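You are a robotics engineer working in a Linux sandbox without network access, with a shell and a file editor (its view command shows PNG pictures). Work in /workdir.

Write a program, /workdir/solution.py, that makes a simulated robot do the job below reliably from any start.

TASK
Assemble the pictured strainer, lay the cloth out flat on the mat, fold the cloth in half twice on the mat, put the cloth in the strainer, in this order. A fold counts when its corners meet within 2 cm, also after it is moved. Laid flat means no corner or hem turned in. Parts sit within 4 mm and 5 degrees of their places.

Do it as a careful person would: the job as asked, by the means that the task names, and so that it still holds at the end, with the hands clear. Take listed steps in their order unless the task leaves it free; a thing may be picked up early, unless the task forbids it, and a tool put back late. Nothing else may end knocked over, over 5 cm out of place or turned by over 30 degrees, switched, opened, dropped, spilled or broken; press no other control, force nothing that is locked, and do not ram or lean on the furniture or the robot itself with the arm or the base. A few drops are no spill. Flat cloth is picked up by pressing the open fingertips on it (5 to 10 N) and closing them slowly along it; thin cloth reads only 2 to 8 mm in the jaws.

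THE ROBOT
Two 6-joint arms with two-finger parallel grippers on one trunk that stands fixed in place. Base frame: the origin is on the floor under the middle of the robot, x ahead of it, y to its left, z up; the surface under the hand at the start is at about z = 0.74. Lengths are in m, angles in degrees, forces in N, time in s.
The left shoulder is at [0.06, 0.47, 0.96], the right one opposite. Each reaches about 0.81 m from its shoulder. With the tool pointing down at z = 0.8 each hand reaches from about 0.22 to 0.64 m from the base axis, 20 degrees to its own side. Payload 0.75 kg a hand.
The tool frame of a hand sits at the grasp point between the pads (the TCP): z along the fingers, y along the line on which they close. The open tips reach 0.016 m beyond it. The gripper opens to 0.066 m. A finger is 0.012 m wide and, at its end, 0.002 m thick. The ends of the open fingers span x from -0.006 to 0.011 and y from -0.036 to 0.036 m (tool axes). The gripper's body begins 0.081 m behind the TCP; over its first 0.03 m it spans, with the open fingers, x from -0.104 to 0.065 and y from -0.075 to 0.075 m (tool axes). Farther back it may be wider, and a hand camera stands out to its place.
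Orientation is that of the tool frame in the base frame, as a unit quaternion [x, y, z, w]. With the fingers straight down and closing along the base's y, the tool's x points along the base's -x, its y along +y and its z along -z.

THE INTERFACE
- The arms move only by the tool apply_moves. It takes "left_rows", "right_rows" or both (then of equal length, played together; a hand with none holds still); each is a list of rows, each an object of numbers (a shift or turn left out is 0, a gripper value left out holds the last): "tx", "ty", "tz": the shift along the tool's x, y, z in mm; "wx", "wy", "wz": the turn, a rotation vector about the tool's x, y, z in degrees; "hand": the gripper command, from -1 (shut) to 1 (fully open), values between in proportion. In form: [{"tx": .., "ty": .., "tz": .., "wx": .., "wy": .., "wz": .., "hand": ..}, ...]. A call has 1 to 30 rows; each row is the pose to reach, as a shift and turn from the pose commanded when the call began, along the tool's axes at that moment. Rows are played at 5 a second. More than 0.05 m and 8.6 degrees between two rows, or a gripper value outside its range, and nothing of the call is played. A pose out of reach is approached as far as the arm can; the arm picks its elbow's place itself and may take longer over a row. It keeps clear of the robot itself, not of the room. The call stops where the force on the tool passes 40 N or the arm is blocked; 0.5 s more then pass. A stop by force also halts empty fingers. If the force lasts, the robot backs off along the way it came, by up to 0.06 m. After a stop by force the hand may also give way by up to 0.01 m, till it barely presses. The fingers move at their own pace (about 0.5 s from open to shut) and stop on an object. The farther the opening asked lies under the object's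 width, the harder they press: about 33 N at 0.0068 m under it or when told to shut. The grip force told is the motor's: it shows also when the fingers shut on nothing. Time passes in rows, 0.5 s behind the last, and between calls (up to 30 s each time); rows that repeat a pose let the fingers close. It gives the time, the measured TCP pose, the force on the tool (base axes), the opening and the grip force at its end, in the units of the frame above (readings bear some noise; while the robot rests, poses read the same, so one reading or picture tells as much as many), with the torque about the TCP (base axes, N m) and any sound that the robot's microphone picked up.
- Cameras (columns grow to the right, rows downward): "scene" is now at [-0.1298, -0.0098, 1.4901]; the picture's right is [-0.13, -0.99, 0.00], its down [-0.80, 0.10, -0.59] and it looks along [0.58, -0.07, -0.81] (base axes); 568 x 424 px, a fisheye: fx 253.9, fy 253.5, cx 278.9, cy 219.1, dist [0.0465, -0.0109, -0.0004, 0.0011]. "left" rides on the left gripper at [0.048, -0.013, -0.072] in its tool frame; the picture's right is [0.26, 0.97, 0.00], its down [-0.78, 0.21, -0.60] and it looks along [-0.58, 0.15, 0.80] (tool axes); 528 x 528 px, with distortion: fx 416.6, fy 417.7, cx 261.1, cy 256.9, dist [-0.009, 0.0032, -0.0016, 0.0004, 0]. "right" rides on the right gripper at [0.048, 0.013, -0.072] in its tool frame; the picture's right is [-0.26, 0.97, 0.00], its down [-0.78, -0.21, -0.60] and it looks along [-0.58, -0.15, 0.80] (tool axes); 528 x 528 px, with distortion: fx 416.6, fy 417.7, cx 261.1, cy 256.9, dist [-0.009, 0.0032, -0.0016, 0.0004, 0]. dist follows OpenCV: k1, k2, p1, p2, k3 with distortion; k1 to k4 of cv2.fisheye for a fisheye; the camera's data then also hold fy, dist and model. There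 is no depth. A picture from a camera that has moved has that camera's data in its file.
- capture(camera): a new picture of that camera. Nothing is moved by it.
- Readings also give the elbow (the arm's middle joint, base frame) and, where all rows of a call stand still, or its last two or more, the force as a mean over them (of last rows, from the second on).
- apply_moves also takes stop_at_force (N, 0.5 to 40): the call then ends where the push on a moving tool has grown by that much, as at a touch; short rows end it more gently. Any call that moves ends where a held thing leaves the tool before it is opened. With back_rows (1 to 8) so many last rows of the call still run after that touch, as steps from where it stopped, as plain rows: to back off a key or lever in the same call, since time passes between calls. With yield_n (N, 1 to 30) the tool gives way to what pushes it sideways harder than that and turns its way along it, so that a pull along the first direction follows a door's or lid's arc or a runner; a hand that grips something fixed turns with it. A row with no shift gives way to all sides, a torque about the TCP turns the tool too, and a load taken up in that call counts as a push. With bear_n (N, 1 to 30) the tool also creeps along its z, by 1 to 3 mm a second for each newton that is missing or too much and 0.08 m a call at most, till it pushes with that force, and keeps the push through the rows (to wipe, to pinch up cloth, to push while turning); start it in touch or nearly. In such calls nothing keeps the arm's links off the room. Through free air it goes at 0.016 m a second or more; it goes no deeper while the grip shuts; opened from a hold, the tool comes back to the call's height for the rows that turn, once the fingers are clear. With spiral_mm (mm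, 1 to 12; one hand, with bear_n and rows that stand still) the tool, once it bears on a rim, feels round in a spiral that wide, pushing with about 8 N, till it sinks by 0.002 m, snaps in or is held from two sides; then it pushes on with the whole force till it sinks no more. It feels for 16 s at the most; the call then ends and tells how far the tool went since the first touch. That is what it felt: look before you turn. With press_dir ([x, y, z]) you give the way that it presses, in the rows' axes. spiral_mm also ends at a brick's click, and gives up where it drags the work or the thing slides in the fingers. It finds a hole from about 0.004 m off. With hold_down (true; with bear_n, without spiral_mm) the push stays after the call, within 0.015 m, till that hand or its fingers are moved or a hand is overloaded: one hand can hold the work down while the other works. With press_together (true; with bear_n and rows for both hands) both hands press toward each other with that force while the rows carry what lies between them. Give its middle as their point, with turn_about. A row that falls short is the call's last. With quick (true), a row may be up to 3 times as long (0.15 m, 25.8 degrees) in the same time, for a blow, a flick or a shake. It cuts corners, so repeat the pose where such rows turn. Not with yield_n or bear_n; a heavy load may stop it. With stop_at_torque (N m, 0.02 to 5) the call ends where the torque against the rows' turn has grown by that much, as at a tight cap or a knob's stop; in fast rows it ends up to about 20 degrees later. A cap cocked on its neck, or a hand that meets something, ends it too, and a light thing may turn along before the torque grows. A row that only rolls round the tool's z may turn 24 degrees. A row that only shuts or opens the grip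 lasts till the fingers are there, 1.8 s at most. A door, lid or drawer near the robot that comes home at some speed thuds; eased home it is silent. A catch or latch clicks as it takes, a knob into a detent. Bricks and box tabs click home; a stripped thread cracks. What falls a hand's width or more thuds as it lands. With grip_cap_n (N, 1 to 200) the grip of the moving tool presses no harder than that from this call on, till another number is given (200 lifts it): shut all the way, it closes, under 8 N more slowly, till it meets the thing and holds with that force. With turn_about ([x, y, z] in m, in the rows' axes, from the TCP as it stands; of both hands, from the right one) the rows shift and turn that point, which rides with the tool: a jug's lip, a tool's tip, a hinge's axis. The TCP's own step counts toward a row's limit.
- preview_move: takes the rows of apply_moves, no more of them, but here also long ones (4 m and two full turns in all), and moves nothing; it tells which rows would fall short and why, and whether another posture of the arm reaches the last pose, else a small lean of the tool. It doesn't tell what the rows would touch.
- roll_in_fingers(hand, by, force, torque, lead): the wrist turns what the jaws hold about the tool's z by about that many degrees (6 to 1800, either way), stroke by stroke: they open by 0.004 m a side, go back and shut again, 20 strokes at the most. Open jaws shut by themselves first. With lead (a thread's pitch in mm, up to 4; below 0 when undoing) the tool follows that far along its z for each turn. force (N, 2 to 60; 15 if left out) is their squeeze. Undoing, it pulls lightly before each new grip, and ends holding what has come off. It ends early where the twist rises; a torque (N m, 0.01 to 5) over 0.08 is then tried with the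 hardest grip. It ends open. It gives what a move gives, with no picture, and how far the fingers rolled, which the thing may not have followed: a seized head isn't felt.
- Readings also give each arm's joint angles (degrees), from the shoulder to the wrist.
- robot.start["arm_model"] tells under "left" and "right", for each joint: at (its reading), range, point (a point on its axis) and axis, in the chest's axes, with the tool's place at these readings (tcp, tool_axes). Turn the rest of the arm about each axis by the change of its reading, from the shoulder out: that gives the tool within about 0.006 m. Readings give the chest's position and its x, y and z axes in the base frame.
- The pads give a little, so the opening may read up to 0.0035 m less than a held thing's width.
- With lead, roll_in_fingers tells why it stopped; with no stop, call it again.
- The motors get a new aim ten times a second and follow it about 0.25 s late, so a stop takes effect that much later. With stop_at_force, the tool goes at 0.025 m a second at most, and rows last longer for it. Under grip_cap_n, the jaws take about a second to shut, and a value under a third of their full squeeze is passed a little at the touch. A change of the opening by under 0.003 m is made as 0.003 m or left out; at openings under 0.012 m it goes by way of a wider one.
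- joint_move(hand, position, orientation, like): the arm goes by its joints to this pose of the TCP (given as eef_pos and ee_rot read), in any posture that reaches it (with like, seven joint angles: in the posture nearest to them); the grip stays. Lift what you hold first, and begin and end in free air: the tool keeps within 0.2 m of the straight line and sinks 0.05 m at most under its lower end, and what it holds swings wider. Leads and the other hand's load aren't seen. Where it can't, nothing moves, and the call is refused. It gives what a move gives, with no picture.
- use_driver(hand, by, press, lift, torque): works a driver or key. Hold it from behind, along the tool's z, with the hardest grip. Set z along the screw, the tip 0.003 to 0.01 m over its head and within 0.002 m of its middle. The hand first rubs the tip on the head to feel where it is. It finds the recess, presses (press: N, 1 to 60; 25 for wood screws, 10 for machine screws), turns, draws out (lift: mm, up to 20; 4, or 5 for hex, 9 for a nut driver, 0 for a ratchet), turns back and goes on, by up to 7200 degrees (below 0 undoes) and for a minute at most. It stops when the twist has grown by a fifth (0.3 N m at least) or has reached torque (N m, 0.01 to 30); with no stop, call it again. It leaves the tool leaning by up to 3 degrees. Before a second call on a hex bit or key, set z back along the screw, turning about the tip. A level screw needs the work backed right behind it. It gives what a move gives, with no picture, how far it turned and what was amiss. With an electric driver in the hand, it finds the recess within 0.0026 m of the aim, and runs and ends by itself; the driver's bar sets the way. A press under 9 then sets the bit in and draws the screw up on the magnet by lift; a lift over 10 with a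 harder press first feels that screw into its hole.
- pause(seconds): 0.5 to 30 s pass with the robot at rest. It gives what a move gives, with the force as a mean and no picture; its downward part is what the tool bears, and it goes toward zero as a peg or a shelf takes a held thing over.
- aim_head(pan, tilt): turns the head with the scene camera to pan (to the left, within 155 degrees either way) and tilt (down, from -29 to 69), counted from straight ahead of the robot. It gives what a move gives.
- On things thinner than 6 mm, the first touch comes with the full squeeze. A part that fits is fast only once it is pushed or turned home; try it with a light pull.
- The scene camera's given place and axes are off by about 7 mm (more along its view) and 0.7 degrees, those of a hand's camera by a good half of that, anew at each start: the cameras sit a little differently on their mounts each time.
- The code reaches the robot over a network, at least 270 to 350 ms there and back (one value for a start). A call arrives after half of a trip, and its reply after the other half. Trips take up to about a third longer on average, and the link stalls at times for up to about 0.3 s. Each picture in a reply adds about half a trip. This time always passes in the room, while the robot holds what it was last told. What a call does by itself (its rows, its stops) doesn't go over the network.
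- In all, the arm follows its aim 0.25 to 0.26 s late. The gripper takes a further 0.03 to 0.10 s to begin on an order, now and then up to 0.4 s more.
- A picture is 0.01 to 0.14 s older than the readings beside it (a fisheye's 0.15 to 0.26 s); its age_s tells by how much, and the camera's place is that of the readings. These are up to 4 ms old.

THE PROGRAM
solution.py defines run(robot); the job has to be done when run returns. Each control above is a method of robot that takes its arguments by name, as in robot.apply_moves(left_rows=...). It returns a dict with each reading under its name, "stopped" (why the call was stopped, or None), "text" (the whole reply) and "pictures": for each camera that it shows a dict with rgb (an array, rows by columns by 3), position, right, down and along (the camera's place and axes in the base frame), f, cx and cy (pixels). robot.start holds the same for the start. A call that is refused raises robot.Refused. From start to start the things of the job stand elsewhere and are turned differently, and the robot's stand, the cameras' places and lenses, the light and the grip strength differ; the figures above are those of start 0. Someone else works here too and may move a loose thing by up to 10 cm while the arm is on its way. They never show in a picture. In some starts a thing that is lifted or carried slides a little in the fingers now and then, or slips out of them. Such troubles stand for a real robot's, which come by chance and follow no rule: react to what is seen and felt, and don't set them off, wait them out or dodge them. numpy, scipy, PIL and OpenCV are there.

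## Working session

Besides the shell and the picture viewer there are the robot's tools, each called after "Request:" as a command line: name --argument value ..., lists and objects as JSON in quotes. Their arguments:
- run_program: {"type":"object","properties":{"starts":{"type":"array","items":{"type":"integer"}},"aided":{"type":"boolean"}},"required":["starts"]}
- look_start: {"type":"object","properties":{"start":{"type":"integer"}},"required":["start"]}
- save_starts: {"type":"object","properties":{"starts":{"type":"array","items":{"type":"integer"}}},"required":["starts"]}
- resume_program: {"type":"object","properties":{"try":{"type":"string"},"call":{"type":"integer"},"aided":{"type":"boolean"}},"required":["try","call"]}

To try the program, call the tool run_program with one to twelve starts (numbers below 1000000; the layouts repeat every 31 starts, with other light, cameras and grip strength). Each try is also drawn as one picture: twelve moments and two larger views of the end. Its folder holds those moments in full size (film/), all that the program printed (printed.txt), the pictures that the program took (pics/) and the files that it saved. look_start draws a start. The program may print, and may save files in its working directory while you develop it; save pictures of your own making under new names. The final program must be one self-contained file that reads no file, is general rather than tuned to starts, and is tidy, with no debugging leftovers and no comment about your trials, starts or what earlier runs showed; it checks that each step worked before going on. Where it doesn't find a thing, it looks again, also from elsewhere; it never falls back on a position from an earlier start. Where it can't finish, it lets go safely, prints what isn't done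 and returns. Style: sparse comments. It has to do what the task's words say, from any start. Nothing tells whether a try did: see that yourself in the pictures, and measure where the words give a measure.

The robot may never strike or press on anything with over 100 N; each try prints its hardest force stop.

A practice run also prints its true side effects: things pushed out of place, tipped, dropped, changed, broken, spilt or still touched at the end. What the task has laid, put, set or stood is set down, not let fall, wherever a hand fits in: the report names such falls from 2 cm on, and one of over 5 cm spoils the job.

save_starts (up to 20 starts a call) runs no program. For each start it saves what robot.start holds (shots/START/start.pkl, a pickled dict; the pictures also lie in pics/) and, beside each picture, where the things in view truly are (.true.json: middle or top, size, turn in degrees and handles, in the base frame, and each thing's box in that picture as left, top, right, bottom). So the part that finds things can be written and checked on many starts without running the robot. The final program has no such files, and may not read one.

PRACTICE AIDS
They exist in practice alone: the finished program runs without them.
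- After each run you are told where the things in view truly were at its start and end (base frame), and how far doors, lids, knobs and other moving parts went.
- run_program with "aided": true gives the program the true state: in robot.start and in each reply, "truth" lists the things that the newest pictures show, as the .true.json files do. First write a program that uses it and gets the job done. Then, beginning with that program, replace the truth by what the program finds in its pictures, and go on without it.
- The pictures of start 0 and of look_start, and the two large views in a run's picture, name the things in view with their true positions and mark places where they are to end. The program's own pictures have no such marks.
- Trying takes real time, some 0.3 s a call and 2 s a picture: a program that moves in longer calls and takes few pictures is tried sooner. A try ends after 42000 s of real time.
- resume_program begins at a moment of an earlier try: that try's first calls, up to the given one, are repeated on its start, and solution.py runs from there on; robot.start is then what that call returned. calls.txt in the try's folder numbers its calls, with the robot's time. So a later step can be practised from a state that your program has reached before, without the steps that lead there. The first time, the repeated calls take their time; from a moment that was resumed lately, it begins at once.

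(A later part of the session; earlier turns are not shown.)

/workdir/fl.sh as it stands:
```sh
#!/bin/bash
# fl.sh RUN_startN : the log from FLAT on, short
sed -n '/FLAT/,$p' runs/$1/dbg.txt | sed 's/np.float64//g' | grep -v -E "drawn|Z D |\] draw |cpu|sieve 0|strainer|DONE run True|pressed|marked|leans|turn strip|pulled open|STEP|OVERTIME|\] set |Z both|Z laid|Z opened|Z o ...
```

View /workdir/v/a.png

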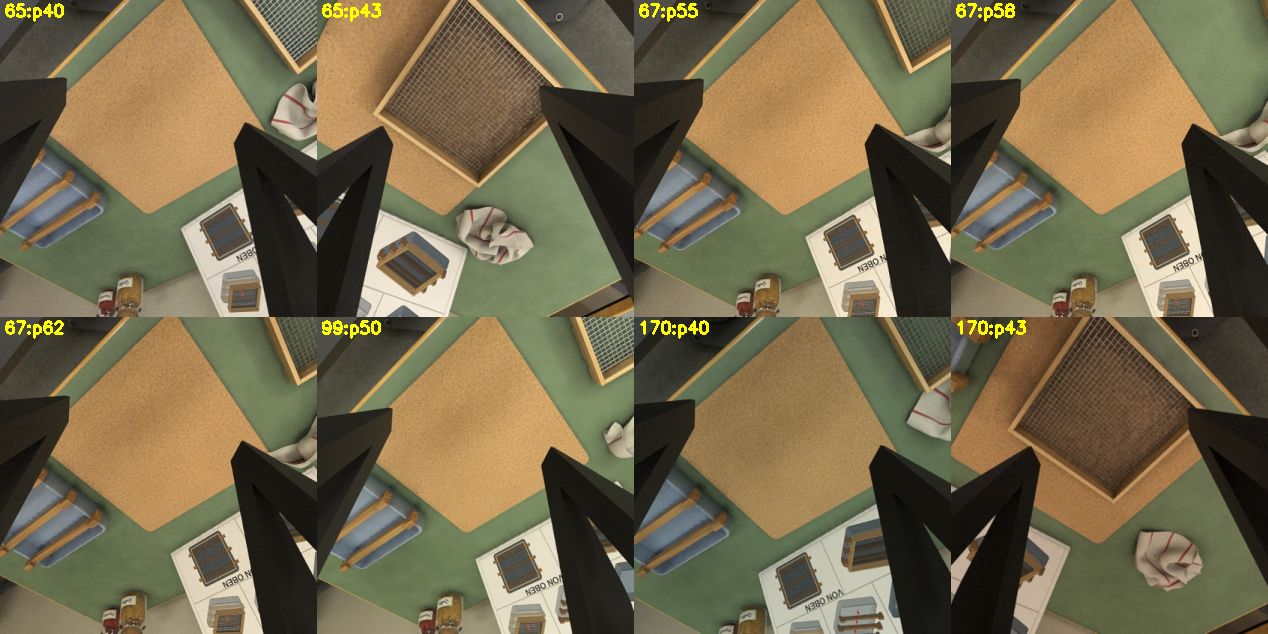

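```bash
cd /workdir && cat an60.py an72.py; python3 an60.py 062; python3 an72.py 062
```

```text
"""held and free pairs through fold 2, in strip axes from the tips' goal"""
import sys,re,glob,numpy as np
np.set_printoptions(suppress=True,precision=0,linewidth=200)
num=lambda s:[float(x) for x in re.findall(r'-?\d+\.?\d*',s)]
for d in sorted(glob.glob(f'runs/{sys.argv[1]}_start*'),key=lambda s:int(s.split('start')[1])):
    L=open(d+'/dbg.txt').read().split('\n')
    idx=[i for i,l in enumerate(L) if '] turnover' in l]
    if not idx: continue
    i=idx[-1]; last=np.array(num(L[i].split('[')[-1]))[:2]*1000
    pl=[l for l in L[:i] if '] pulled [' in l][-1]; v=num(pl.split('pulled')[1]); quad=np.array(v[:8]).reshape(4,2); H=np.radians(v[-1])
    import pickle; mid=pickle.load(open(d+'/state.pkl','rb'))[1]['mat'][:2,3]*1000
    R=np.array([[np.cos(H),np.sin(H)],[-np.sin(H),np.cos(H)]]); last=last-[0,mid[1]]
    print(d[5:],'H %.0f'%v[-1],'quad3',R@(quad[3]-last),'quad2',R@(quad[2]-last))
    n=0
    for l in L[i:]:
        m=re.search(r'Z (\w+) held (.*) free (.*) h-f (.*) h (.*) z (.*) most (\d+)',l)
        if not m or m[1]=='D': continue
        hd,fr,hf,h,z=[np.array(num(m[k])) for k in range(2,7)]
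        h=h+[mid[0]-175,0]-last; f=h-hf[:2]
        print('   %-9s'%m[1],'fb',R@(f-fr[:2]/2),'ft',R@(f+fr[:2]/2),'ht',R@(h+hd[:2]/2),'hb',R@(h-hd[:2]/2),'z',z,'h-f',R@hf[:2],m[7])
        n+=m[1]=='seen'
        if n==2: break
"""layer offsets in cloth axes: on the mat, in the left clamp, in the right clamp, in the sieve"""
import sys,glob,numpy as np,pickle,re
from an62 import layers,rot
np.set_printoptions(suppress=True,precision=0,linewidth=220,formatter={'float':lambda x:'%3.0f'%x})
D=[]
for run in sys.argv[1:]:
  for d in sorted(glob.glob(f'runs/{run}_start*'),key=lambda s:int(s.split('start')[1])):
    try: L=open(d+'/dbg.txt').read().split('\n'); notes=pickle.load(open(d+'/log.pkl','rb'))[2]
    except: continue
    idx=[i for i,l in enumerate(L) if 'Z hung' in l]
    if not idx: continue
    i=idx[0]
    def tool(arm,l):
        n=int(l[1:].split()[0]); return [k['T'] for t,c,k in notes if t=='play' and c<=n and k['arm']==arm][-1]
    back=lambda s:L[max(k for k in range(i) if s in L[k])]
    a=layers(back('Z seen')); S=[layers(l) for l in L[i:] if 'Z seen' in l][:1]
    if not a or not S: continue
    A=a[1]@rot(90).T; B=S[0][1]@rot(180).T
    l=back('Z offered'); TL=tool('left',l); F=np.array([-TL[:3,2],TL[:3,0],TL[:3,1]]); O=layers(l)[1]@F.T
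    l=back('Z clamped'); C=layers(l)[1]@F.T; TR=tool('right',l)
    l=[x for x in L[i:] if 'Z laid' in x][0]; T2=tool('right',l); E=layers(l)[1]@T2[:3,:3]@TR[:3,:3].T@F.T
    D.append([O-A,C-A,E-A,B-A])
    print(d[5:].replace('_start',':').ljust(8),*[x for n,X in zip(('off','clamp','laid','end'),D[-1]) for x in (n,X[:,0],X[:,1])])
np.set_printoptions(formatter={'float':lambda x:'%4.1f'%x})
D=np.array(D)
for k,n in enumerate(('off','clamp','laid','end')): print(n,'median',np.median(D[:,k,:,0],0),np.median(D[:,k,:,1],0),'sd',D[:,k,:,0].std(0),D[:,k,:,1].std(0))
062_start161 H -15 quad3 [40. 26.] quad2 [  36. -115.]
   both      fb [26. 18.] ft [30. 17.] ht [-236.   17.] hb [-238.   10.] z [ 2. 10. 26. 22.] h-f [-265.   -4.] 268
   hover     fb [36. 12.] ft [41. 11.] ht [14. 17.] hb [21.  2.] z [ 2. 10. 42. 44.] h-f [-21.  -2.] 45
   over      fb [37. 15.] ft [40. 14.] ht [23. 17.] hb [28.  3.] z [ 2. 10. 32. 32.] h-f [-13.  -5.] 33
   laid      fb [38. 11.] ft [42. 10.] ht [21. 17.] hb [28.  9.] z [ 2. 10. 28. 25.] h-f [-15.   2.] 31
   opened    fb [38. 11.] ft [42. 10.] ht [27. 17.] hb [33. 10.] z [ 2. 10. 26. 21.] h-f [-10.   3.] 26
   released  fb [38. 11.] ft [41. 10.] ht [30. 24.] hb [33. 14.] z [ 1. 10.  9. 10.] h-f [-8.  8.] 17
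   seen      fb [38. 11.] ft [42. 10.] ht [30. 23.] hb [33. 15.] z [ 1. 10.  8.  9.] h-f [-8.  8.] 18
   seen      fb [40. 11.] ft [44.  9.] ht [33. 23.] hb [36. 15.] z [1. 9. 6. 8.] h-f [-7.  8.] 17
062_start162 H -13 quad3 [37. 24.] quad2 [  36. -117.]
   both      fb [12.  1.] ft [25. 12.] ht [-238.   14.] hb [-241.   15.] z [ 1. 13. 25. 18.] h-f [-258.    8.] 265
   hover     fb [13.  1.] ft [28. 11.] ht [ 9. 18.] hb [7. 3.] z [ 1. 14. 36. 47.] h-f [-12.   4.] 46
   over      fb [14.  0.] ft [27. 12.] ht [13. 14.] hb [15.  2.] z [ 1. 11. 27. 36.] h-f [-7.  2.] 35
   laid      fb [13.  1.] ft [27. 13.] ht [14. 15.] hb [17.  5.] z [ 1. 11. 27. 35.] h-f [-5.  3.] 34
   opened    fb [14.  0.] ft [29. 12.] ht [20. 20.] hb [27.  4.] z [ 1. 10. 15. 29.] h-f [2. 6.] 31
   released  fb [14.  0.] ft [29. 12.] ht [24. 19.] hb [28. 10.] z [ 1.  1.  2. 22.] h-f [4. 8.] 27
   seen      fb [14. -1.] ft [30. 11.] ht [24. 19.] hb [29. 12.] z [ 1.  1.  1. 19.] h-f [ 5. 10.] 26
   seen      fb [14. -1.] ft [30. 11.] ht [25. 21.] hb [31. 15.] z [ 1.  1.  1. 14.] h-f [ 6. 13.] 26
062_start165 H -12 quad3 [34. 25.] quad2 [  35. -114.]
   both      fb [27. 13.] ft [23.  9.] ht [-243.   16.] hb [-240.   14.] z [ 2. 17. 26. 19.] h-f [-267.    4.] 270
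   hover     fb [32. 11.] ft [27.  6.] ht [11. 16.] hb [17.  7.] z [ 2. 17. 38. 38.] h-f [-16.   3.] 41
   over      fb [25. 17.] ft [21. 12.] ht [15. 14.] hb [20.  5.] z [ 2. 17. 29. 28.] h-f [-6. -5.] 29
   laid      fb [25. 18.] ft [21. 12.] ht [16. 14.] hb [19. 11.] z [ 3. 17. 28. 24.] h-f [-6. -2.] 26
   opened    fb [25. 18.] ft [21. 14.] ht [19. 18.] hb [21. 14.] z [ 1. 16. 24. 22.] h-f [-3.  0.] 23
   released  fb [25. 17.] ft [21. 20.] ht [25. 19.] hb [22. 16.] z [1. 4. 6. 8.] h-f [ 0. -1.] 7
   seen      fb [26. 17.] ft [22. 21.] ht [26. 20.] hb [22. 20.] z [1. 2. 4. 6.] h-f [-0.  1.] 6
   seen      fb [29. 18.] ft [25. 21.] ht [28. 22.] hb [23. 23.] z [1. 2. 4. 5.] h-f [-2.  3.] 8
062_start167 H -29 quad3 [42. 26.] quad2 [   7. -115.]
   both      fb [29. 13.] ft [30. 16.] ht [-238.   19.] hb [-241.   16.] z [ 6.  8. 30. 24.] h-f [-268.    3.] 270
   hover     fb [37. 10.] ft [37. 11.] ht [10. 16.] hb [20. 11.] z [ 7.  9. 39. 44.] h-f [-22.   3.] 41
   over      fb [37.  9.] ft [38. 10.] ht [14. 14.] hb [24. 10.] z [ 7.  9. 29. 33.] h-f [-18.   2.] 32
   laid      fb [37. 10.] ft [37. 11.] ht [15. 17.] hb [25. 13.] z [ 7.  9. 30. 32.] h-f [-17.   4.] 32
   opened    fb [37.  9.] ft [38. 10.] ht [26. 20.] hb [32. 15.] z [ 7.  9. 21. 22.] h-f [-9.  8.] 21
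   released  fb [38. 10.] ft [38. 12.] ht [32. 20.] hb [36. 16.] z [1. 3. 6. 8.] h-f [-4.  7.] 13
   seen      fb [38.  9.] ft [39. 11.] ht [33. 21.] hb [35. 15.] z [1. 3. 6. 8.] h-f [-4.  8.] 13
   seen      fb [37. 14.] ft [37. 16.] ht [32. 24.] hb [34. 20.] z [1. 3. 5. 7.] h-f [-4.  7.] 11
062_start168 H -29 quad3 [51. 31.] quad2 [  -0. -106.]
   both      fb [31. 24.] ft [15. 15.] ht [-239.   -6.] hb [-236.   13.] z [ 7. 14. 21. 27.] h-f [-261.  -16.] 272
   hover     fb [41. 20.] ft [24. 13.] ht [20.  4.] hb [15. 17.] z [ 6. 14. 26. 40.] h-f [-15.  -6.] 42
   over      fb [43. 22.] ft [27. 14.] ht [27.  9.] hb [22. 22.] z [ 6. 14. 15. 29.] h-f [-11.  -3.] 31
   laid      fb [42. 26.] ft [26. 18.] ht [28. 11.] hb [24. 22.] z [ 6. 13. 16. 30.] h-f [-8. -6.] 30
   opened    fb [42. 26.] ft [26. 18.] ht [31.  7.] hb [29. 15.] z [ 6. 14. 16. 31.] h-f [ -4. -11.] 30
   released  fb [42. 26.] ft [26. 18.] ht [31.  5.] hb [28. 15.] z [ 6. 14. 18. 31.] h-f [ -5. -12.] 30
   seen      fb [44. 24.] ft [28. 17.] ht [35.  7.] hb [34. 22.] z [ 3. 12.  5. 13.] h-f [-1. -6.] 19
   seen      fb [42. 30.] ft [27. 21.] ht [34. 10.] hb [32. 29.] z [1. 8. 5. 7.] h-f [-1. -6.] 22
062_start170 H -21 quad3 [43. 26.] quad2 [   8. -117.]
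   both      fb [29. 12.] ft [17. 11.] ht [-238.   14.] hb [-224.   11.] z [ 1. 11. 27. 21.] h-f [-254.    2.] 267
   hover     fb [37.  7.] ft [26.  9.] ht [16. 11.] hb [8. 5.] z [ 1. 10. 41. 39.] h-f [-19.   0.] 47
   over      fb [36.  9.] ft [25. 10.] ht [21. 11.] hb [12.  6.] z [ 2. 10. 31. 28.] h-f [-15.  -1.] 35
   laid      fb [38. 11.] ft [27. 12.] ht [22. 18.] hb [13. 11.] z [ 2.  6. 29. 27.] h-f [-15.   3.] 34
   opened    fb [35. 10.] ft [26. 12.] ht [25. 15.] hb [19.  1.] z [ 2.  8. 29. 38.] h-f [-8. -3.] 40
   released  fb [36. 10.] ft [29. 13.] ht [30. 19.] hb [23. 13.] z [ 1.  3. 18. 29.] h-f [-6.  4.] 30
   seen      fb [37. 10.] ft [29. 12.] ht [30. 16.] hb [25. 12.] z [ 1.  3. 19. 26.] h-f [-6.  3.] 27
   seen      fb [38. 13.] ft [35. 15.] ht [33. 21.] hb [32. 19.] z [ 1.  2. 12. 15.] h-f [-4.  6.] 16
062_start187 H -34 quad3 [25. 26.] quad2 [  -4. -107.]
   both      fb [12. -2.] ft [8. 3.] ht [-245.   22.] hb [-244.   16.] z [ 1.  5. 28. 19.] h-f [-255.   19.] 259
   hover     fb [15. -2.] ft [13.  1.] ht [-4. 21.] hb [ 9. 13.] z [ 1.  2. 44. 40.] h-f [-12.  18.] 52
   over      fb [2. 3.] ft [1. 4.] ht [-17.  23.] hb [-4. 16.] z [ 1.  2. 33. 30.] h-f [-12.  16.] 42
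   laid      fb [1. 2.] ft [-0.  3.] ht [-16.  25.] hb [-3. 18.] z [ 1.  2. 35. 32.] h-f [-9. 19.] 44
   opened    fb [0. 2.] ft [-1.  4.] ht [-17.  24.] hb [-4. 20.] z [ 1.  2. 30. 32.] h-f [-10.  19.] 40
   released  fb [0. 2.] ft [-1.  4.] ht [-13.  32.] hb [-0. 29.] z [ 1.  2.  5. 15.] h-f [-6. 27.] 32
   seen      fb [ 3. -3.] ft [ 1. -1.] ht [-9. 27.] hb [ 3. 24.] z [ 1.  2.  4. 13.] h-f [-5. 28.] 32
   seen      fb [ 3. -4.] ft [ 2. -2.] ht [-2. 27.] hb [ 1. 27.] z [1. 2. 1. 3.] h-f [-3. 30.] 31
062:161  off [ -4   1   0   3] [ -1   2  -0  -0] clamp [ -3   1  -0   2] [ -1   2  -1  -0] laid [ -4   1   0   2] [ -0   1   0  -1] end [  0   1   0  -2] [  3   2  -1  -4]
062:162  off [ -1  -1   1   1] [  0   0   1  -1] clamp [ -2   1   2  -1] [  2  -1   0  -1] laid [ -4  -3   4   2] [  2  -1   0  -0] end [  0   2   2  -4] [  4   2  -3  -3]
062:165  off [ -7   0   3   3] [ -3  -1   2   2] clamp [ -7   0   3   3] [ -3  -1   2   3] laid [-11   1   5   5] [ -1  -2   1   2] end [  0   2  -0  -2] [  1  -2   1   1]
062:167  off [ -3  -1   2   3] [  1  -0   0  -1] clamp [ -5  -1   3   3] [  1   0   0  -1] laid [-16   2   6   8] [  1   1   1  -3] end [ -9   3   5   1] [  3   2  -4  -2]
062:168  off [ -5  -2   2   5] [ -2   2   0  -1] clamp [ -5  -1   2   3] [ -2   1   1  -0] laid [ -5  -1   3   3] [ -2   2  -0  -0] end [  0   1   1  -2] [ -5   4   1  -0]
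062:170  off [ -4   0   3   0] [  3   2   1  -6] clamp [ -3   2   5  -4] [  1  -1   0  -1] laid [ -4   3   6  -5] [  1  -1   1  -1] end [ -1   4   4  -6] [  6  -1  -1  -4]
off median [-4.0 -0.3  2.2  2.8] [-0.5  1.0  0.5 -0.8] sd [ 1.6  1.0  1.2  1.3] [ 2.0  1.2  0.7  2.4]
clamp median [-4.0  0.4  2.5  2.7] [-0.0 -0.1  0.3 -0.7] sd [ 1.5  1.3  1.6  2.9] [ 1.8  1.1  0.7  1.4]
laid median [-4.7  1.0  4.6  2.8] [ 0.2  0.3  0.3 -0.8] sd [ 4.8  1.7  2.2  3.8] [ 1.1  1.6  0.6  1.5]
end median [ 0.0  2.0  1.2 -1.8] [ 3.0  1.5 -0.8 -2.2] sd [ 3.3  1.1  1.8  2.3] [ 3.7  2.2  1.8  1.8]
```

```bash
cd /workdir && for s in 167; do ./fl.sh 062_start$s | cut -c1-175; done
```

```text
[306 557s p61] FLAT open 1.0 top 0.75 [[297,131,3],[574,113,1],[555,-163,1],[278,-146,2]] sides [278 277 278 278]
[315 576s p62] pinched [('left',0.0018,array([-0.8, 1. , 1.7])),('right',0.0022,array([ 1. ,-2.2,-0.1]))] [40,40]
[318 583s p62] Z lifted held [5,-2,-3] free [3,-2,-1] h-f [-6,276,-4] h [229,117] z [39,38,33,36] most 278 [1.9,2.2]
[325 598s p64] Z seen held [4,-3,3] free [3,0,2] h-f [-5,275,-3] h [197,121] z [6,8,6,3] most 277 [65.9,65.3]
[325 598s p64] folded? 1 0.5232 [277. 134. 280. 132.] 0.008
[325 598s p64] strip errors [30.7 85.2  0. ] 72.5601
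[344 633s p66] Z seen held [4,3,3] free [2,3,2] h-f [-260,86,-3] h [57,171] z [6,8,6,3] most 275 [66.0,66.0]
[344 633s p66] folded? 1 0.5222 [135. 281. 134. 277.] 0.0071
[344 633s p66] strip errors [0.5 1.7 0. ] 1.7777
[344 633s p66] scoop 55 25 25.9041 0.0187 [0.3693 0.2253 0.7566] [ 13.  42. 109.  60.  64. -57.]
[350 644s p66] slide right 84 [ 0.0002 -0.0841  0.    ] [ 0.0097  0.0302 -0.    ] -9.0763 [-0.3 -0.8 -0.5]
[358 658s p66] Z pushed held [3,2,5] free [1,2,2] h-f [-240,135,-1] h [72,208] z [6,8,9,4] most 276 [45.0,66.0]
[360 660s p67] Z clamped held [3,0,9] free [1,2,2] h-f [-238,128,19] h [74,202] z [6,8,31,22] most 272 [2.4,66.0]
[360 660s p67] bite left [[25,4,-22],[22,-3,-28]]
[362 662s p68] pulled [[355.2,212.0],[304.2,80.6],[506.7,-32.5],[605.3,74.2]] [20.1 -6.4] [ 10.9 114.5] -26.959 -29.0074
[362 662s p68] hem 0.031 width 0.1145
[362 662s p68] turnover 180 33 15 49 [0.5564 0.1216 0.76  ]
[369 674s p68] pinched [('right',0.0074,array([2.3,0.4,1.7]))] [34]
[373 683s p70] aim [-1.5 -5.5  6. ]
[373 683s p70] Z hover held [-6,9,-5] free [1,1,2] h-f [-18,13,34] h [295,76] z [7,9,39,44] most 41 [2.3,7.4]
[375 686s p70] Z over held [-6,9,-4] free [1,1,2] h-f [-15,11,23] h [298,73] z [7,9,29,33] most 32 [2.3,7.5]
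[380 696s p70] Z released held [-1,6,-2] free [1,1,2] h-f [0,8,5] h [314,71] z [1,3,6,8] most 13 [15.8,30.3]
[386 707s p72] Z seen held [0,6,-2] free [1,1,2] h-f [0,9,5] h [314,71] z [1,3,6,8] most 13 [65.8,66.0]
[386 707s p72] folded? 1 0.2794 [139. 140. 148. 143.] 0.0051
[394 723s p72] pinched [('left',0.0,array([2.8,0.9,4.8]))] [0]
[399 730s p74] Z seen held [0,5,-2] free [1,1,2] h-f [0,8,4] h [315,75] z [1,3,5,7] most 11 [66.0,66.0]
[399 730s p74] folded? 2 0.2791 [139. 140. 148. 142.] 0.0054
[401 734s p75] folded? 2 0.2791 [139. 140. 148. 142.] 0.0054
[401 734s p75] packet errors [-132.5   35.1    0. ] 124.4198
[401 734s p75] slide left 0 [0. 0. 0.] [-0.1325  0.0351  0.    ] 124.4198 [-0.2  1.   0. ]
[419 767s p77] Z seen held [-3,-2,-2] free [-1,1,2] h-f [-7,-5,4] h [19,159] z [1,3,5,7] most 11 [66.0,66.0]
[419 767s p77] folded? 2 0.2751 [141. 138. 138. 146.] 0.0057
[419 767s p77] packet errors [ 0.3 -0.6  0. ] -0.1269
[419 767s p77] scoop 55 0 2.4299 0.0157 [0.3439 0.2219 0.7566] [ 15.  35. 132.  93.  52. -72.]
[424 777s p77] slide right 88 [ 0.0226 -0.081   0.    ] [ 0.0013  0.0316 -0.    ] -0.0 [-0.4 -0.7 -0.6]
[434 795s p77] Z pushed held [-3,-2,-3] free [0,2,3] h-f [-7,-2,1] h [28,192] z [7,10,8,11] most 10 [45.1,66.0]
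[436 797s p78] Z clamped held [-3,0,-4] free [0,3,4] h-f [-8,-4,4] h [27,189] z [20,24,24,28] most 11 [3.9,66.0]
[436 797s p78] bite left [[34,-2,-23],[37,1,-21],[27,4,-25],[27,6,-20]]
[440 813s p78] bite left [[32,-4,-23],[36,1,-20],[27,4,-24],[27,6,-20]]
[442 817s p78] Z clamped held [-1,-5,-1] free [2,1,4] h-f [6,-5,3] h [151,-35] z [285,289,289,290] most 10 [3.9,3.8]
[442 817s p78] bite right [[33,2,-21],[29,1,-24],[34,-3,-18],[30,-5,-16]]
[447 828s p78] Z hung held [3,-7,-1] free [-2,0,3] h-f [7,3,10] h [187,-235] z [299,302,310,311] most 14 [65.9,3.9]
[451 839s p78] Z released held [-2,-1,-1] free [-13,1,11] h-f [-1,-2,17] h [47,-375] z [59,70,81,82] most 24 [65.9,16.5]
[455 845s p80] Z seen held [-2,-1,-1] free [-13,1,11] h-f [-1,-2,17] h [47,-375] z [59,70,81,82] most 24 [65.9,65.9]
[455 845s p80] folded? 2 0.2653 [142. 143. 141. 130.] 0.007
[460 857s p80] Z patted held [-2,-2,-3] free [-28,5,0] h-f [-10,-2,5] h [45,-378] z [59,59,62,65] most 28 [65.9,0.0]
[461 859s p80] pinched [('right',0.0,array([-0.8, 0. , 1.5]))] [0]
[466 866s p82] Z seen held [-3,-2,-2] free [-29,5,0] h-f [-10,-2,4] h [57,-369] z [59,59,62,64] most 29 [65.9,65.9]
[473 881s p82] pinched [('right',0.0,array([1.5,0.3,2.4]))] [0]
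[478 888s p84] Z seen held [-2,-2,-2] free [-28,5,0] h-f [-10,-2,4] h [58,-370] z [59,59,62,64] most 28 [65.9,66.0]
[482 895s p86] folded? 2 0.2646 [139. 143. 140. 132.] 0.0054
[482 895s p86] FINISHED
```

```bash
cd /workdir && cat src/70_cloth.py
```

```text
# ---------------------------------------------------------------- handling the cloth

PRESS = 6.0
EMPTY = 0.0007
FIRM = 0.0014
LEANS = np.array([np.zeros(3)] + [toward(way) * size for size in range(4, 62, 4) for way in range(0, 360, 30)])
# The open fingertips close along a heading and meet at the spot, while the hand slides that way by so much.
# Slack is how far the heading may be changed; another try is made so much farther along it.
Pinch = collections.namedtuple('Pinch', 'spot closing opening slide slack creep press', defaults=(0, 0, 0, PRESS))
# Letting go: the hands' lean, how far they open, how far they then sweep on, and how far they rise while opening.
Release = collections.namedtuple('Release', 'lean opening sweep lift')
PLAIN, LOW, SWEEP = Release(0, 0.03, 0, 0), Release(0, 0.04, 0, -0.007), Release(30, 0.016, 0.028, 0.005)


def upright(T):
    """A tool's lean, as a rotation vector in degrees, and its orientation without it."""
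    lean = unit(np.cross(T[:3, 2], UP)) * np.degrees(np.arccos(min(1, -T[2, 2])))
    return lean, turn(-np.radians(lean)) @ T[:3, :3]


def pairings(options):
    """Choices of one (cost, poses...) for each arm in which the arms keep apart: their costs and first poses, cheapest first."""
    for choice in sorted(itertools.product(*options.values()), key=lambda c: sum(option[0] for option in c)):
        poses = {arm: option[1] for arm, option in zip(options, choice)}
        if len(choice) == 1 or (all(hand_gap(A, B) > 0.011 for A, B in zip(choice[0][1:], choice[1][1:]))
                                and arm_gap({arm: arm.reach(T, margin=-3) for arm, T in poses.items()}) > 0.008):
            yield sum(option[0] for option in choice), poses


def together(options):
    return next(pairings(options), (np.inf, None))


def part(routes, first, end=None):
    return {arm: route[first:end] for arm, route in routes.items()}


def stage(routes, index):
    return {arm: route[index] for arm, route in routes.items()}


def standing(point, R, opening):
    """The pose in which the lowest edge of the fingertips is as high as the point below their middle."""
    return pose(point + UP * (0.006 * abs(R[2, 0]) + opening / 2 * abs(R[2, 1])) - R[:, 2] * TIP, R)


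class Handling:
    """Looking at, pinching, carrying and releasing cloth with one hand or both."""

    def __init__(self, rig, mat, sieve):
        self.rig, self.mat = rig, mat
        self.middle = mat[:3, 3]
        self.note_strainer(sieve)

    def note_strainer(self, sieve):
        dish = sieve @ inverse(SIEVE_SEAT)
        self.sieve = sieve
        self.obstacles = [(DISH, dish), (SIEVE, sieve)] + [(RAIL, dish @ seat) for seat in RAIL_SEATS]

    def ground(self, p):
        if square_distance(self.sieve, p) < 0.101:
            return self.sieve[2, 3] + MESH_HEIGHT
        return MAT_TOP if square_distance(self.mat, p) < MAT_HALF else TABLE

    def crowding(self, T):
        """A cost for a hand close to the strainer, the table or what stands behind the mat; infinite if too close."""
        body = apply(T, HAND.points)
        low = body[body[:, 2] < 0.85]
        room = body[body[:, 0] > 0.22, 2].min(initial=1) - MAT_TOP + 0.005
        if len(low):
            room = min([room] + [shape.distance(S, low) for shape, S in self.obstacles])
        behind = body[body[:, 1] < self.middle[1] + 0.3] - self.middle
        beyond = (behind[:, 0] - MAT_HALF - 0.15 * behind[:, 2]).max(initial=0)
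        return np.inf if room < 0.003 else 100 * (max(0, 0.012 - room) + beyond)

    # ------------------------------------------------------------ looking

    def viewpoints(self, arm, centre, radius, yaws):
        """Costs and poses from which the hand camera sees a circle on the table, steeply and whole."""
        marks = centre + np.array([toward(way) * radius * size for way in range(0, 360, 30) for size in (0.6, 1)])
        found = []
        for yaw, lean, row in itertools.product(yaws, range(-18, 31, 6), (-0.2, -0.1, 0)):
            T = arm.viewpoint(centre, tool_down(yaw, lean), 0.12 + 1.7 * radius, row)
            if T[2, 3] > SAFE_HEIGHT + 0.05 and arm.reach(T, margin=4) is not None:
                own = apply(inverse(T @ arm.mount), marks)
                seen = View.sample(~arm.fingers, own[:, :2] / own[:, 2:] * arm.lens[0] + arm.lens[1])
                found.append((lean / 20 + 10 * (1 - seen.mean()) + self.crowding(T), T))
        return sorted(found, key=lambda option: option[0])[:20]

    def look(self, centre, radius=0.19):
        """Two pictures of the cloth's place: one from each free hand, or both from the hand that gets there."""
        centre = at(centre, self.ground(centre))
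        options = {arm: self.viewpoints(arm, centre, radius, arm.bearing(centre) * np.array([1, 0.6, 0.2]))
                   for arm in self.rig.arms if arm not in self.rig.holding}
        options = {arm: found for arm, found in options.items() if found}
        if len(options) == 2 and abs(centre[1]) < 0.2 and together(options)[1]:
            self.rig.go(together(options)[1])
            return Sight([self.rig.look(arm) for arm in options], centre, self.mat)
        views = []
        for arm in sorted(options, key=lambda arm: options[arm][0][0] - arm.side * centre[1] * 10)[:1]:
            turned = [] if self.rig.holding else -arm.side * np.array([55, 43])
            for found in (options[arm], self.viewpoints(arm, centre, radius, turned)):
                for _, T in found[:1]:
                    self.rig.go({arm: T})
                    views.append(self.rig.look(arm))
        if not views:
            raise Failed('no hand camera gets to see the cloth')
        return Sight(views, centre, self.mat)

    def find(self, guess=None, radius=0.19):
        """A sight of the whole cloth."""
        def places():
            if guess is not None:
                yield guess
            self.rig.park()
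            yield from cloth_places(self.rig.look())
            yield from (self.middle + [dx, dy, 0] for dx, dy in ((0.08, 0.33), (0, 0), (-0.05, -0.325), (0, 0.55)))

        for place in places():
            with contextlib.suppress(Failed):
                sight = self.look(place, radius)
                if sight.found and not sight.whole:
                    sight = self.look(sight.middle, 0.22)
                if sight.found:
                    return sight
        raise Failed('the cloth was not found')

    # ------------------------------------------------------------ planning

    def grips(self, arm, pinch, flip):
        """Costs and tool poses for the pinch, with the hand camera on one side of the closing line."""
        found, others = [], [other.tool(other.goal) for other in self.rig.holding]
        for swerve, lean in itertools.product(np.arange(-pinch.slack, pinch.slack + 1, 15), range(-44, 45, 4)):
            closing = pinch.closing + swerve
            end = standing(at(pinch.spot, self.ground(pinch.spot)), tool_down(closing + flip, lean), pinch.opening)
            T = shifted(end, -toward(pinch.closing) * pinch.slide)
            if all(arm.reach(S, margin=2) is not None for S in (T, backed(T, 0.05), end)) and all(hand_gap(T, S) > 0.015 for S in others):
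                cost = abs(swerve) / 15 + abs(lean) / 20 + abs(wrap(closing + flip - arm.bearing(pinch.spot))) / 120 + self.crowding(T)
                found += [(cost, T, end)] * bool(cost < np.inf and self.crowding(end) < np.inf)
        return found

    def holds(self, arm, point, before, swing, lean):
        """Costs and poses with the fingertips at point that follow the pose before, turned by swing and leaned as wanted."""
        leaned, R = upright(before)
        roll = arm.reach(before, margin=-3)[5]
        twists = (0, 9, -9) if abs(roll) > 2.6 else (0,)
        costs = norm(LEANS - lean) / 10 + (norm(LEANS - leaned) / 12) ** 2
        for i, twist in itertools.product(np.argsort(costs), twists):
            S = turn(np.radians(LEANS[i])) @ spin(swing + twist) @ R
            T = pose(point - S[:, 2] * TIP, S)
            joints = arm.reach(T, margin=2)
            if joints is not None and abs(joints[5] - roll) < 2.8 and self.crowding(T) < 2:
                yield costs[i] + abs(twist) / 10, T, nudged(before, difference(T, before) / 2)

    def plan(self, poses, routes, turns=None, lean=0):
        """Cost and routes of poses that take the fingertips through the points, turning them about the vertical by so many degrees."""
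        begin = {arm: arm.reach(T, margin=-3) for arm, T in poses.items()}
        if any(q is None for q in begin.values()):
            return np.inf, None
        total, legs = 0, []
        for i in range(len(next(iter(routes.values())))):
            for count in (1, 20, 90):
                cost, leg = together({arm: list(itertools.islice(self.holds(
                    arm, np.array(routes[arm][i], float), T, np.diff(turns[arm], prepend=0)[i] if turns else 0, lean), count))
                    for arm, T in poses.items()})
                if leg:
                    break
            else:
                dbg('no leg', i, [routes[arm][i] for arm in routes]) if os.environ.get('LEGS') else None  # DBG
                return np.inf, None
            total, poses, legs = total + cost, leg, legs + [leg]
        planned = {arm: [leg[arm] for leg in legs] for arm in poses}
        try:
            self.rig.lines(planned, 0.03, begin)
        except Failed:
            return np.inf, None
        return total / len(legs), planned

    def choose(self, pinches, routes=None, turns=None):
        """The cost and the poses of the best way to make the pinches and then follow the routes."""
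        options = {(arm, flip): self.grips(arm, pinch, flip) for arm, pinch in pinches.items() for flip in (90, -90)}
        best = np.inf, None
        for flips in itertools.product((90, -90), repeat=len(pinches)):
            for cost, poses in itertools.islice(pairings({arm: options[arm, flip] for arm, flip in zip(pinches, flips)}), 0, 12, 4):
                if cost < best[0] and self.way_up(poses):
                    cost += self.plan(poses, routes, turns)[0] if routes else 0
                    best = min(best, (cost, poses), key=lambda b: b[0])
                    if cost < np.inf:
                        break
        return best

    # ------------------------------------------------------------ touching

    def way_up(self, poses, sweep=np.zeros(3)):
        """Routes that take the hands from these poses, after a level sweep, up to a safe height."""
        routes = {}
        for arm, T in poses.items():
            p, back = tips(T) + sweep, at(-T[:3, 2], 0)
            routes[arm] = [p, p + back * 0.02 + UP * 0.035, at(p + back * 0.06, max(SAFE_HEIGHT, p[2] + 0.06))][0 if sweep.any() else 1:]
        return self.plan(poses, routes)[1]

    def come_down(self, poses, ends, openings):
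        """Bring the hands from above, the way they would leave the poses, to the ends; a hand that has no part makes room."""
        rig, above = self.rig, self.way_up(poses)
        if not above:
            raise Failed('the hands do not get down to the cloth')
        if len(poses) + len(rig.holding) == 1:
            rig.park(rig.other(*poses))
        rig.go(stage(above, -1), openings)
        return rig.follow({arm: [above[arm][0], T] for arm, T in ends.items()}, 0.025)

    def pinch(self, pinches, poses, least=FIRM, tries=3, most=FULL_OPEN):
        """Come down on the cloth and pinch it; a hand that gets too little tries again, wider. True if every hand holds some.

        A hand that reads more than most has caught several layers: it tries again, narrower.
        """
        rig, arms = self.rig, list(poses)
        self.come_down(poses, {arm: backed(T, 0.016) for arm, T in poses.items()}, {arm: pinches[arm].opening for arm in arms})
        rig.holding += arms
        for left in reversed(range(tries)):
            if rig.stopped or not self.gather(pinches, poses):
                return False
            if max(arm.width for arm in arms) > most:
                wider, most = -0.012, FULL_OPEN
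            else:
                wider, arms = 0.012, [arm for arm in arms if arm.width < least]
            if not arms or not left:
                break
            pinches = {arm: pinches[arm]._replace(spot=pinches[arm].spot + toward(pinches[arm].closing) * pinches[arm].creep,
                                                  opening=min(pinches[arm].opening + wider, FULL_OPEN)) for arm in arms}
            poses = {arm: shifted(poses[arm], toward(pinches[arm].closing) * pinches[arm].creep) for arm in arms}
            rig.follow({arm: [shifted(arm.tool(arm.goal), UP * 0.004)] for arm in arms}, widths=dict.fromkeys(arms, 0.02))
            rig.follow({arm: [backed(T, 0.016)] for arm, T in poses.items()}, 0.008, widths={arm: pinches[arm].opening for arm in arms})
        return self.has_cloth()

    def smooth(self, strokes, height):
        """Stroke outward over a corner with each shut hand, at that height, press it down and draw it on by the stroke's slide."""
        poses = self.choose(strokes)[1]
        if not poses:
            raise Failed('the hands do not reach the cloth\'s corners')
        begin = {arm: shifted(T, UP * height - toward(strokes[arm].closing) * 0.03) for arm, T in poses.items()}
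        done = (self.come_down(begin, begin, 0.0) and self.rig.follow({arm: [shifted(T, UP * height)] for arm, T in poses.items()}, 0.008)
                and self.gather(strokes, poses))
        self.withdraw(list(poses))
        return done

    def drag(self, routes, opening):
        """Press the fingertips on the cloth at the first poses and draw it through the others, making up for the arms' lag."""
        rig, arms, begin = self.rig, list(routes), stage(routes, 0)
        done = self.come_down(begin, {arm: shifted(T, UP * 0.016) for arm, T in begin.items()}, opening)
        rig.settle(arms, 0.002, 1, 2)
        lead = dict.fromkeys(arms, np.zeros(3))
        for i in [*range(len(routes[arms[0]])), -1]:
            poses = stage(routes, i)
            done = done and rig.follow({arm: [shifted(T, lead[arm])] for arm, T in poses.items()}, 0.008, forces=dict.fromkeys(arms, -4.5 * UP))
            lead = {arm: np.clip(lead[arm] + 0.5 * at(tips(T) - tips(arm.tool()), 0), -0.015, 0.015) for arm, T in poses.items()}
            dbg('drawn', i, [(mm(tips(arm.tool()) - tips(T)).tolist(), last_force(arm)) for arm, T in poses.items()]); dbg_layers('D', self)  # DBG
        rig.follow({arm: [shifted(arm.tool(), UP * z) for z in (0.002, 0.02)] for arm in arms}, 0.01)
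        self.withdraw(arms)
        return done

    def draw(self, spots, middles, swings):
        """Draw the cloth with a shut hand on each spot, so that its middle passes through the points, turned by the swings."""
        pinches = {arm: Pinch(spot, heading(spot - middles[0]), 0, slack=90) for arm, spot in spots.items()}
        points = {arm: [at(p + spin(s) @ (spot - middles[0]), MAT_TOP + 0.008) for p, s in zip(middles[1:], swings[1:])] for arm, spot in spots.items()}
        turns = dict.fromkeys(spots, swings[1:])
        poses = self.choose(pinches, points, turns)[1]
        if not poses:
            raise Failed('the hands do not reach across the cloth')
        routes = self.plan(poses, points, turns)[1]
        dbg('draw', [[int(norm(upright(T)[0])) for T in [poses[arm]] + route] for arm, route in routes.items()])  # DBG
        return self.drag({arm: [standing(at(tips(T), MAT_TOP + 0.002), T[:3, :3], 0.004) for T in [poses[arm]] + route] for arm, route in routes.items()}, 0.0)

    def gather(self, pinches, poses):
        """Press the open fingertips down and close them slowly."""
        rig, arms = self.rig, list(poses)
        rig.settle(arms, 0.002, 1, 2)
        if not rig.follow({arm: [shifted(T, -UP * 0.001)] for arm, T in poses.items()}, 0.006):
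            return False
        rig.play({arm: [arm.goal] * 2 for arm in arms}, None, {arm: np.outer([0.5, 1], -pinches[arm].press * UP) for arm in arms})
        dbg('pressed', [(arm.name, mm(difference(arm.tool(), T)), last_force(arm), np.round(T[:3, 0], 1), int(norm(upright(T)[0]))) for arm, T in poses.items()])  # DBG
        pinches[arms[0]].slide < 0 and dbg_layers('patted', self)  # DBG
        shares = np.linspace(0, 1, 6)[1:]
        slides = {arm: toward(pinches[arm].closing) * pinches[arm].slide for arm in arms}
        routes = {arm: [shifted(T, slides[arm] * s) for s in shares] for arm, T in poses.items()}
        forces = {arm: 50 * slides[arm] - pinches[arm].press * UP for arm in arms}
        widths = {arm: pinch.opening * (1 - shares) for arm, pinch in pinches.items()}
        done = rig.play(rig.lines(routes, 0.05), widths, forces)
        if not done and 'left the tool' in rig.stopped:
            # A first wrinkle that slips from between the fingers ends the call early.
            done = rig.follow(part(routes, -1), widths={arm: widths[arm][-1] for arm in arms}, forces=forces)
        dbg('pinched', [(arm.name, arm.width, mm(difference(arm.tool(), routes[arm][-1]))[:3]) for arm in arms], [round(pinches[arm].opening * 1000) for arm in arms])  # DBG
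        return done

    def has_cloth(self):
        return not self.rig.stopped and all(arm.width > EMPTY for arm in self.rig.holding)

    def held_at(self):
        return {arm: tips(arm.tool(arm.goal)) for arm in self.rig.holding}

    def carry(self, routes, turns=None, step=0.025, lean=0):
        """Take the fingertips through the routes. True if the cloth is still held at the end."""
        planned = self.plan({arm: arm.tool(arm.goal) for arm in routes}, routes, turns, lean)[1]
        if not planned:
            raise Failed('the hands do not reach the cloth\'s place')
        self.rig.follow(planned, step)
        return self.has_cloth()

    def release(self, style=PLAIN, way=np.zeros(3), keep=()):
        """Open while the hands move along way, which unrolls the pinched hem, and rise. The arms in keep hold on."""
        rig = self.rig
        poses, rig.holding = {arm: arm.tool(arm.goal) for arm in rig.holding if arm not in keep}, list(keep)
        way = way * (style.sweep > 0)
        ends = self.plan(poses, {arm: [tips(T) + way * style.opening / 2 + UP * style.lift] for arm, T in poses.items()})[1]
        paths = rig.lines({arm: [nudged(T, difference(ends[arm][0] if ends else T, T) * s) for s in (1 / 3, 2 / 3, 1)] for arm, T in poses.items()}, 0.05)
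        rig.play(paths, {arm: np.linspace(0, style.opening, len(path) + 1)[1:] for arm, path in paths.items()})
        self.withdraw(list(poses), way * style.sweep)

    def withdraw(self, arms, sweep=np.zeros(3)):
        poses = {arm: arm.tool(arm.goal) for arm in arms}
        straight = {arm: [shifted(T, UP * 0.1)] for arm, T in poses.items()}
        self.rig.follow(self.way_up(poses, sweep) or self.way_up(poses) or straight, 0.018)

    def put_down(self):
        """Lower whatever the hands still hold, and let go."""
        points = self.held_at()
        with contextlib.suppress(Failed):
            if max(p[2] for p in points.values()) > MAT_TOP + 0.03:
                low = {arm: np.clip(at(p, 0), self.middle + [-0.12, -0.12, 0.02], self.middle + [0.1, 0.35, 0.02]) for arm, p in points.items()}
                self.carry({arm: [at(low[arm], p[2]), low[arm]] for arm, p in points.items()})
        self.release()

    def attempt(self, step, *arguments):
        """Run a step; what it leaves in the hands is put down. True if it came to its end."""
        done = False
        dbg_time(); dbg('STEP', step.__name__)  # DBG
        with contextlib.suppress(Failed, self.rig.robot.Refused):
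            step = dbg_trouble(step)  # DBG
            done = step(*arguments)
        if self.rig.holding:
            self.put_down()
        dbg('DONE', step.__name__, done, dbg_widths(self))  # DBG
        return done
```

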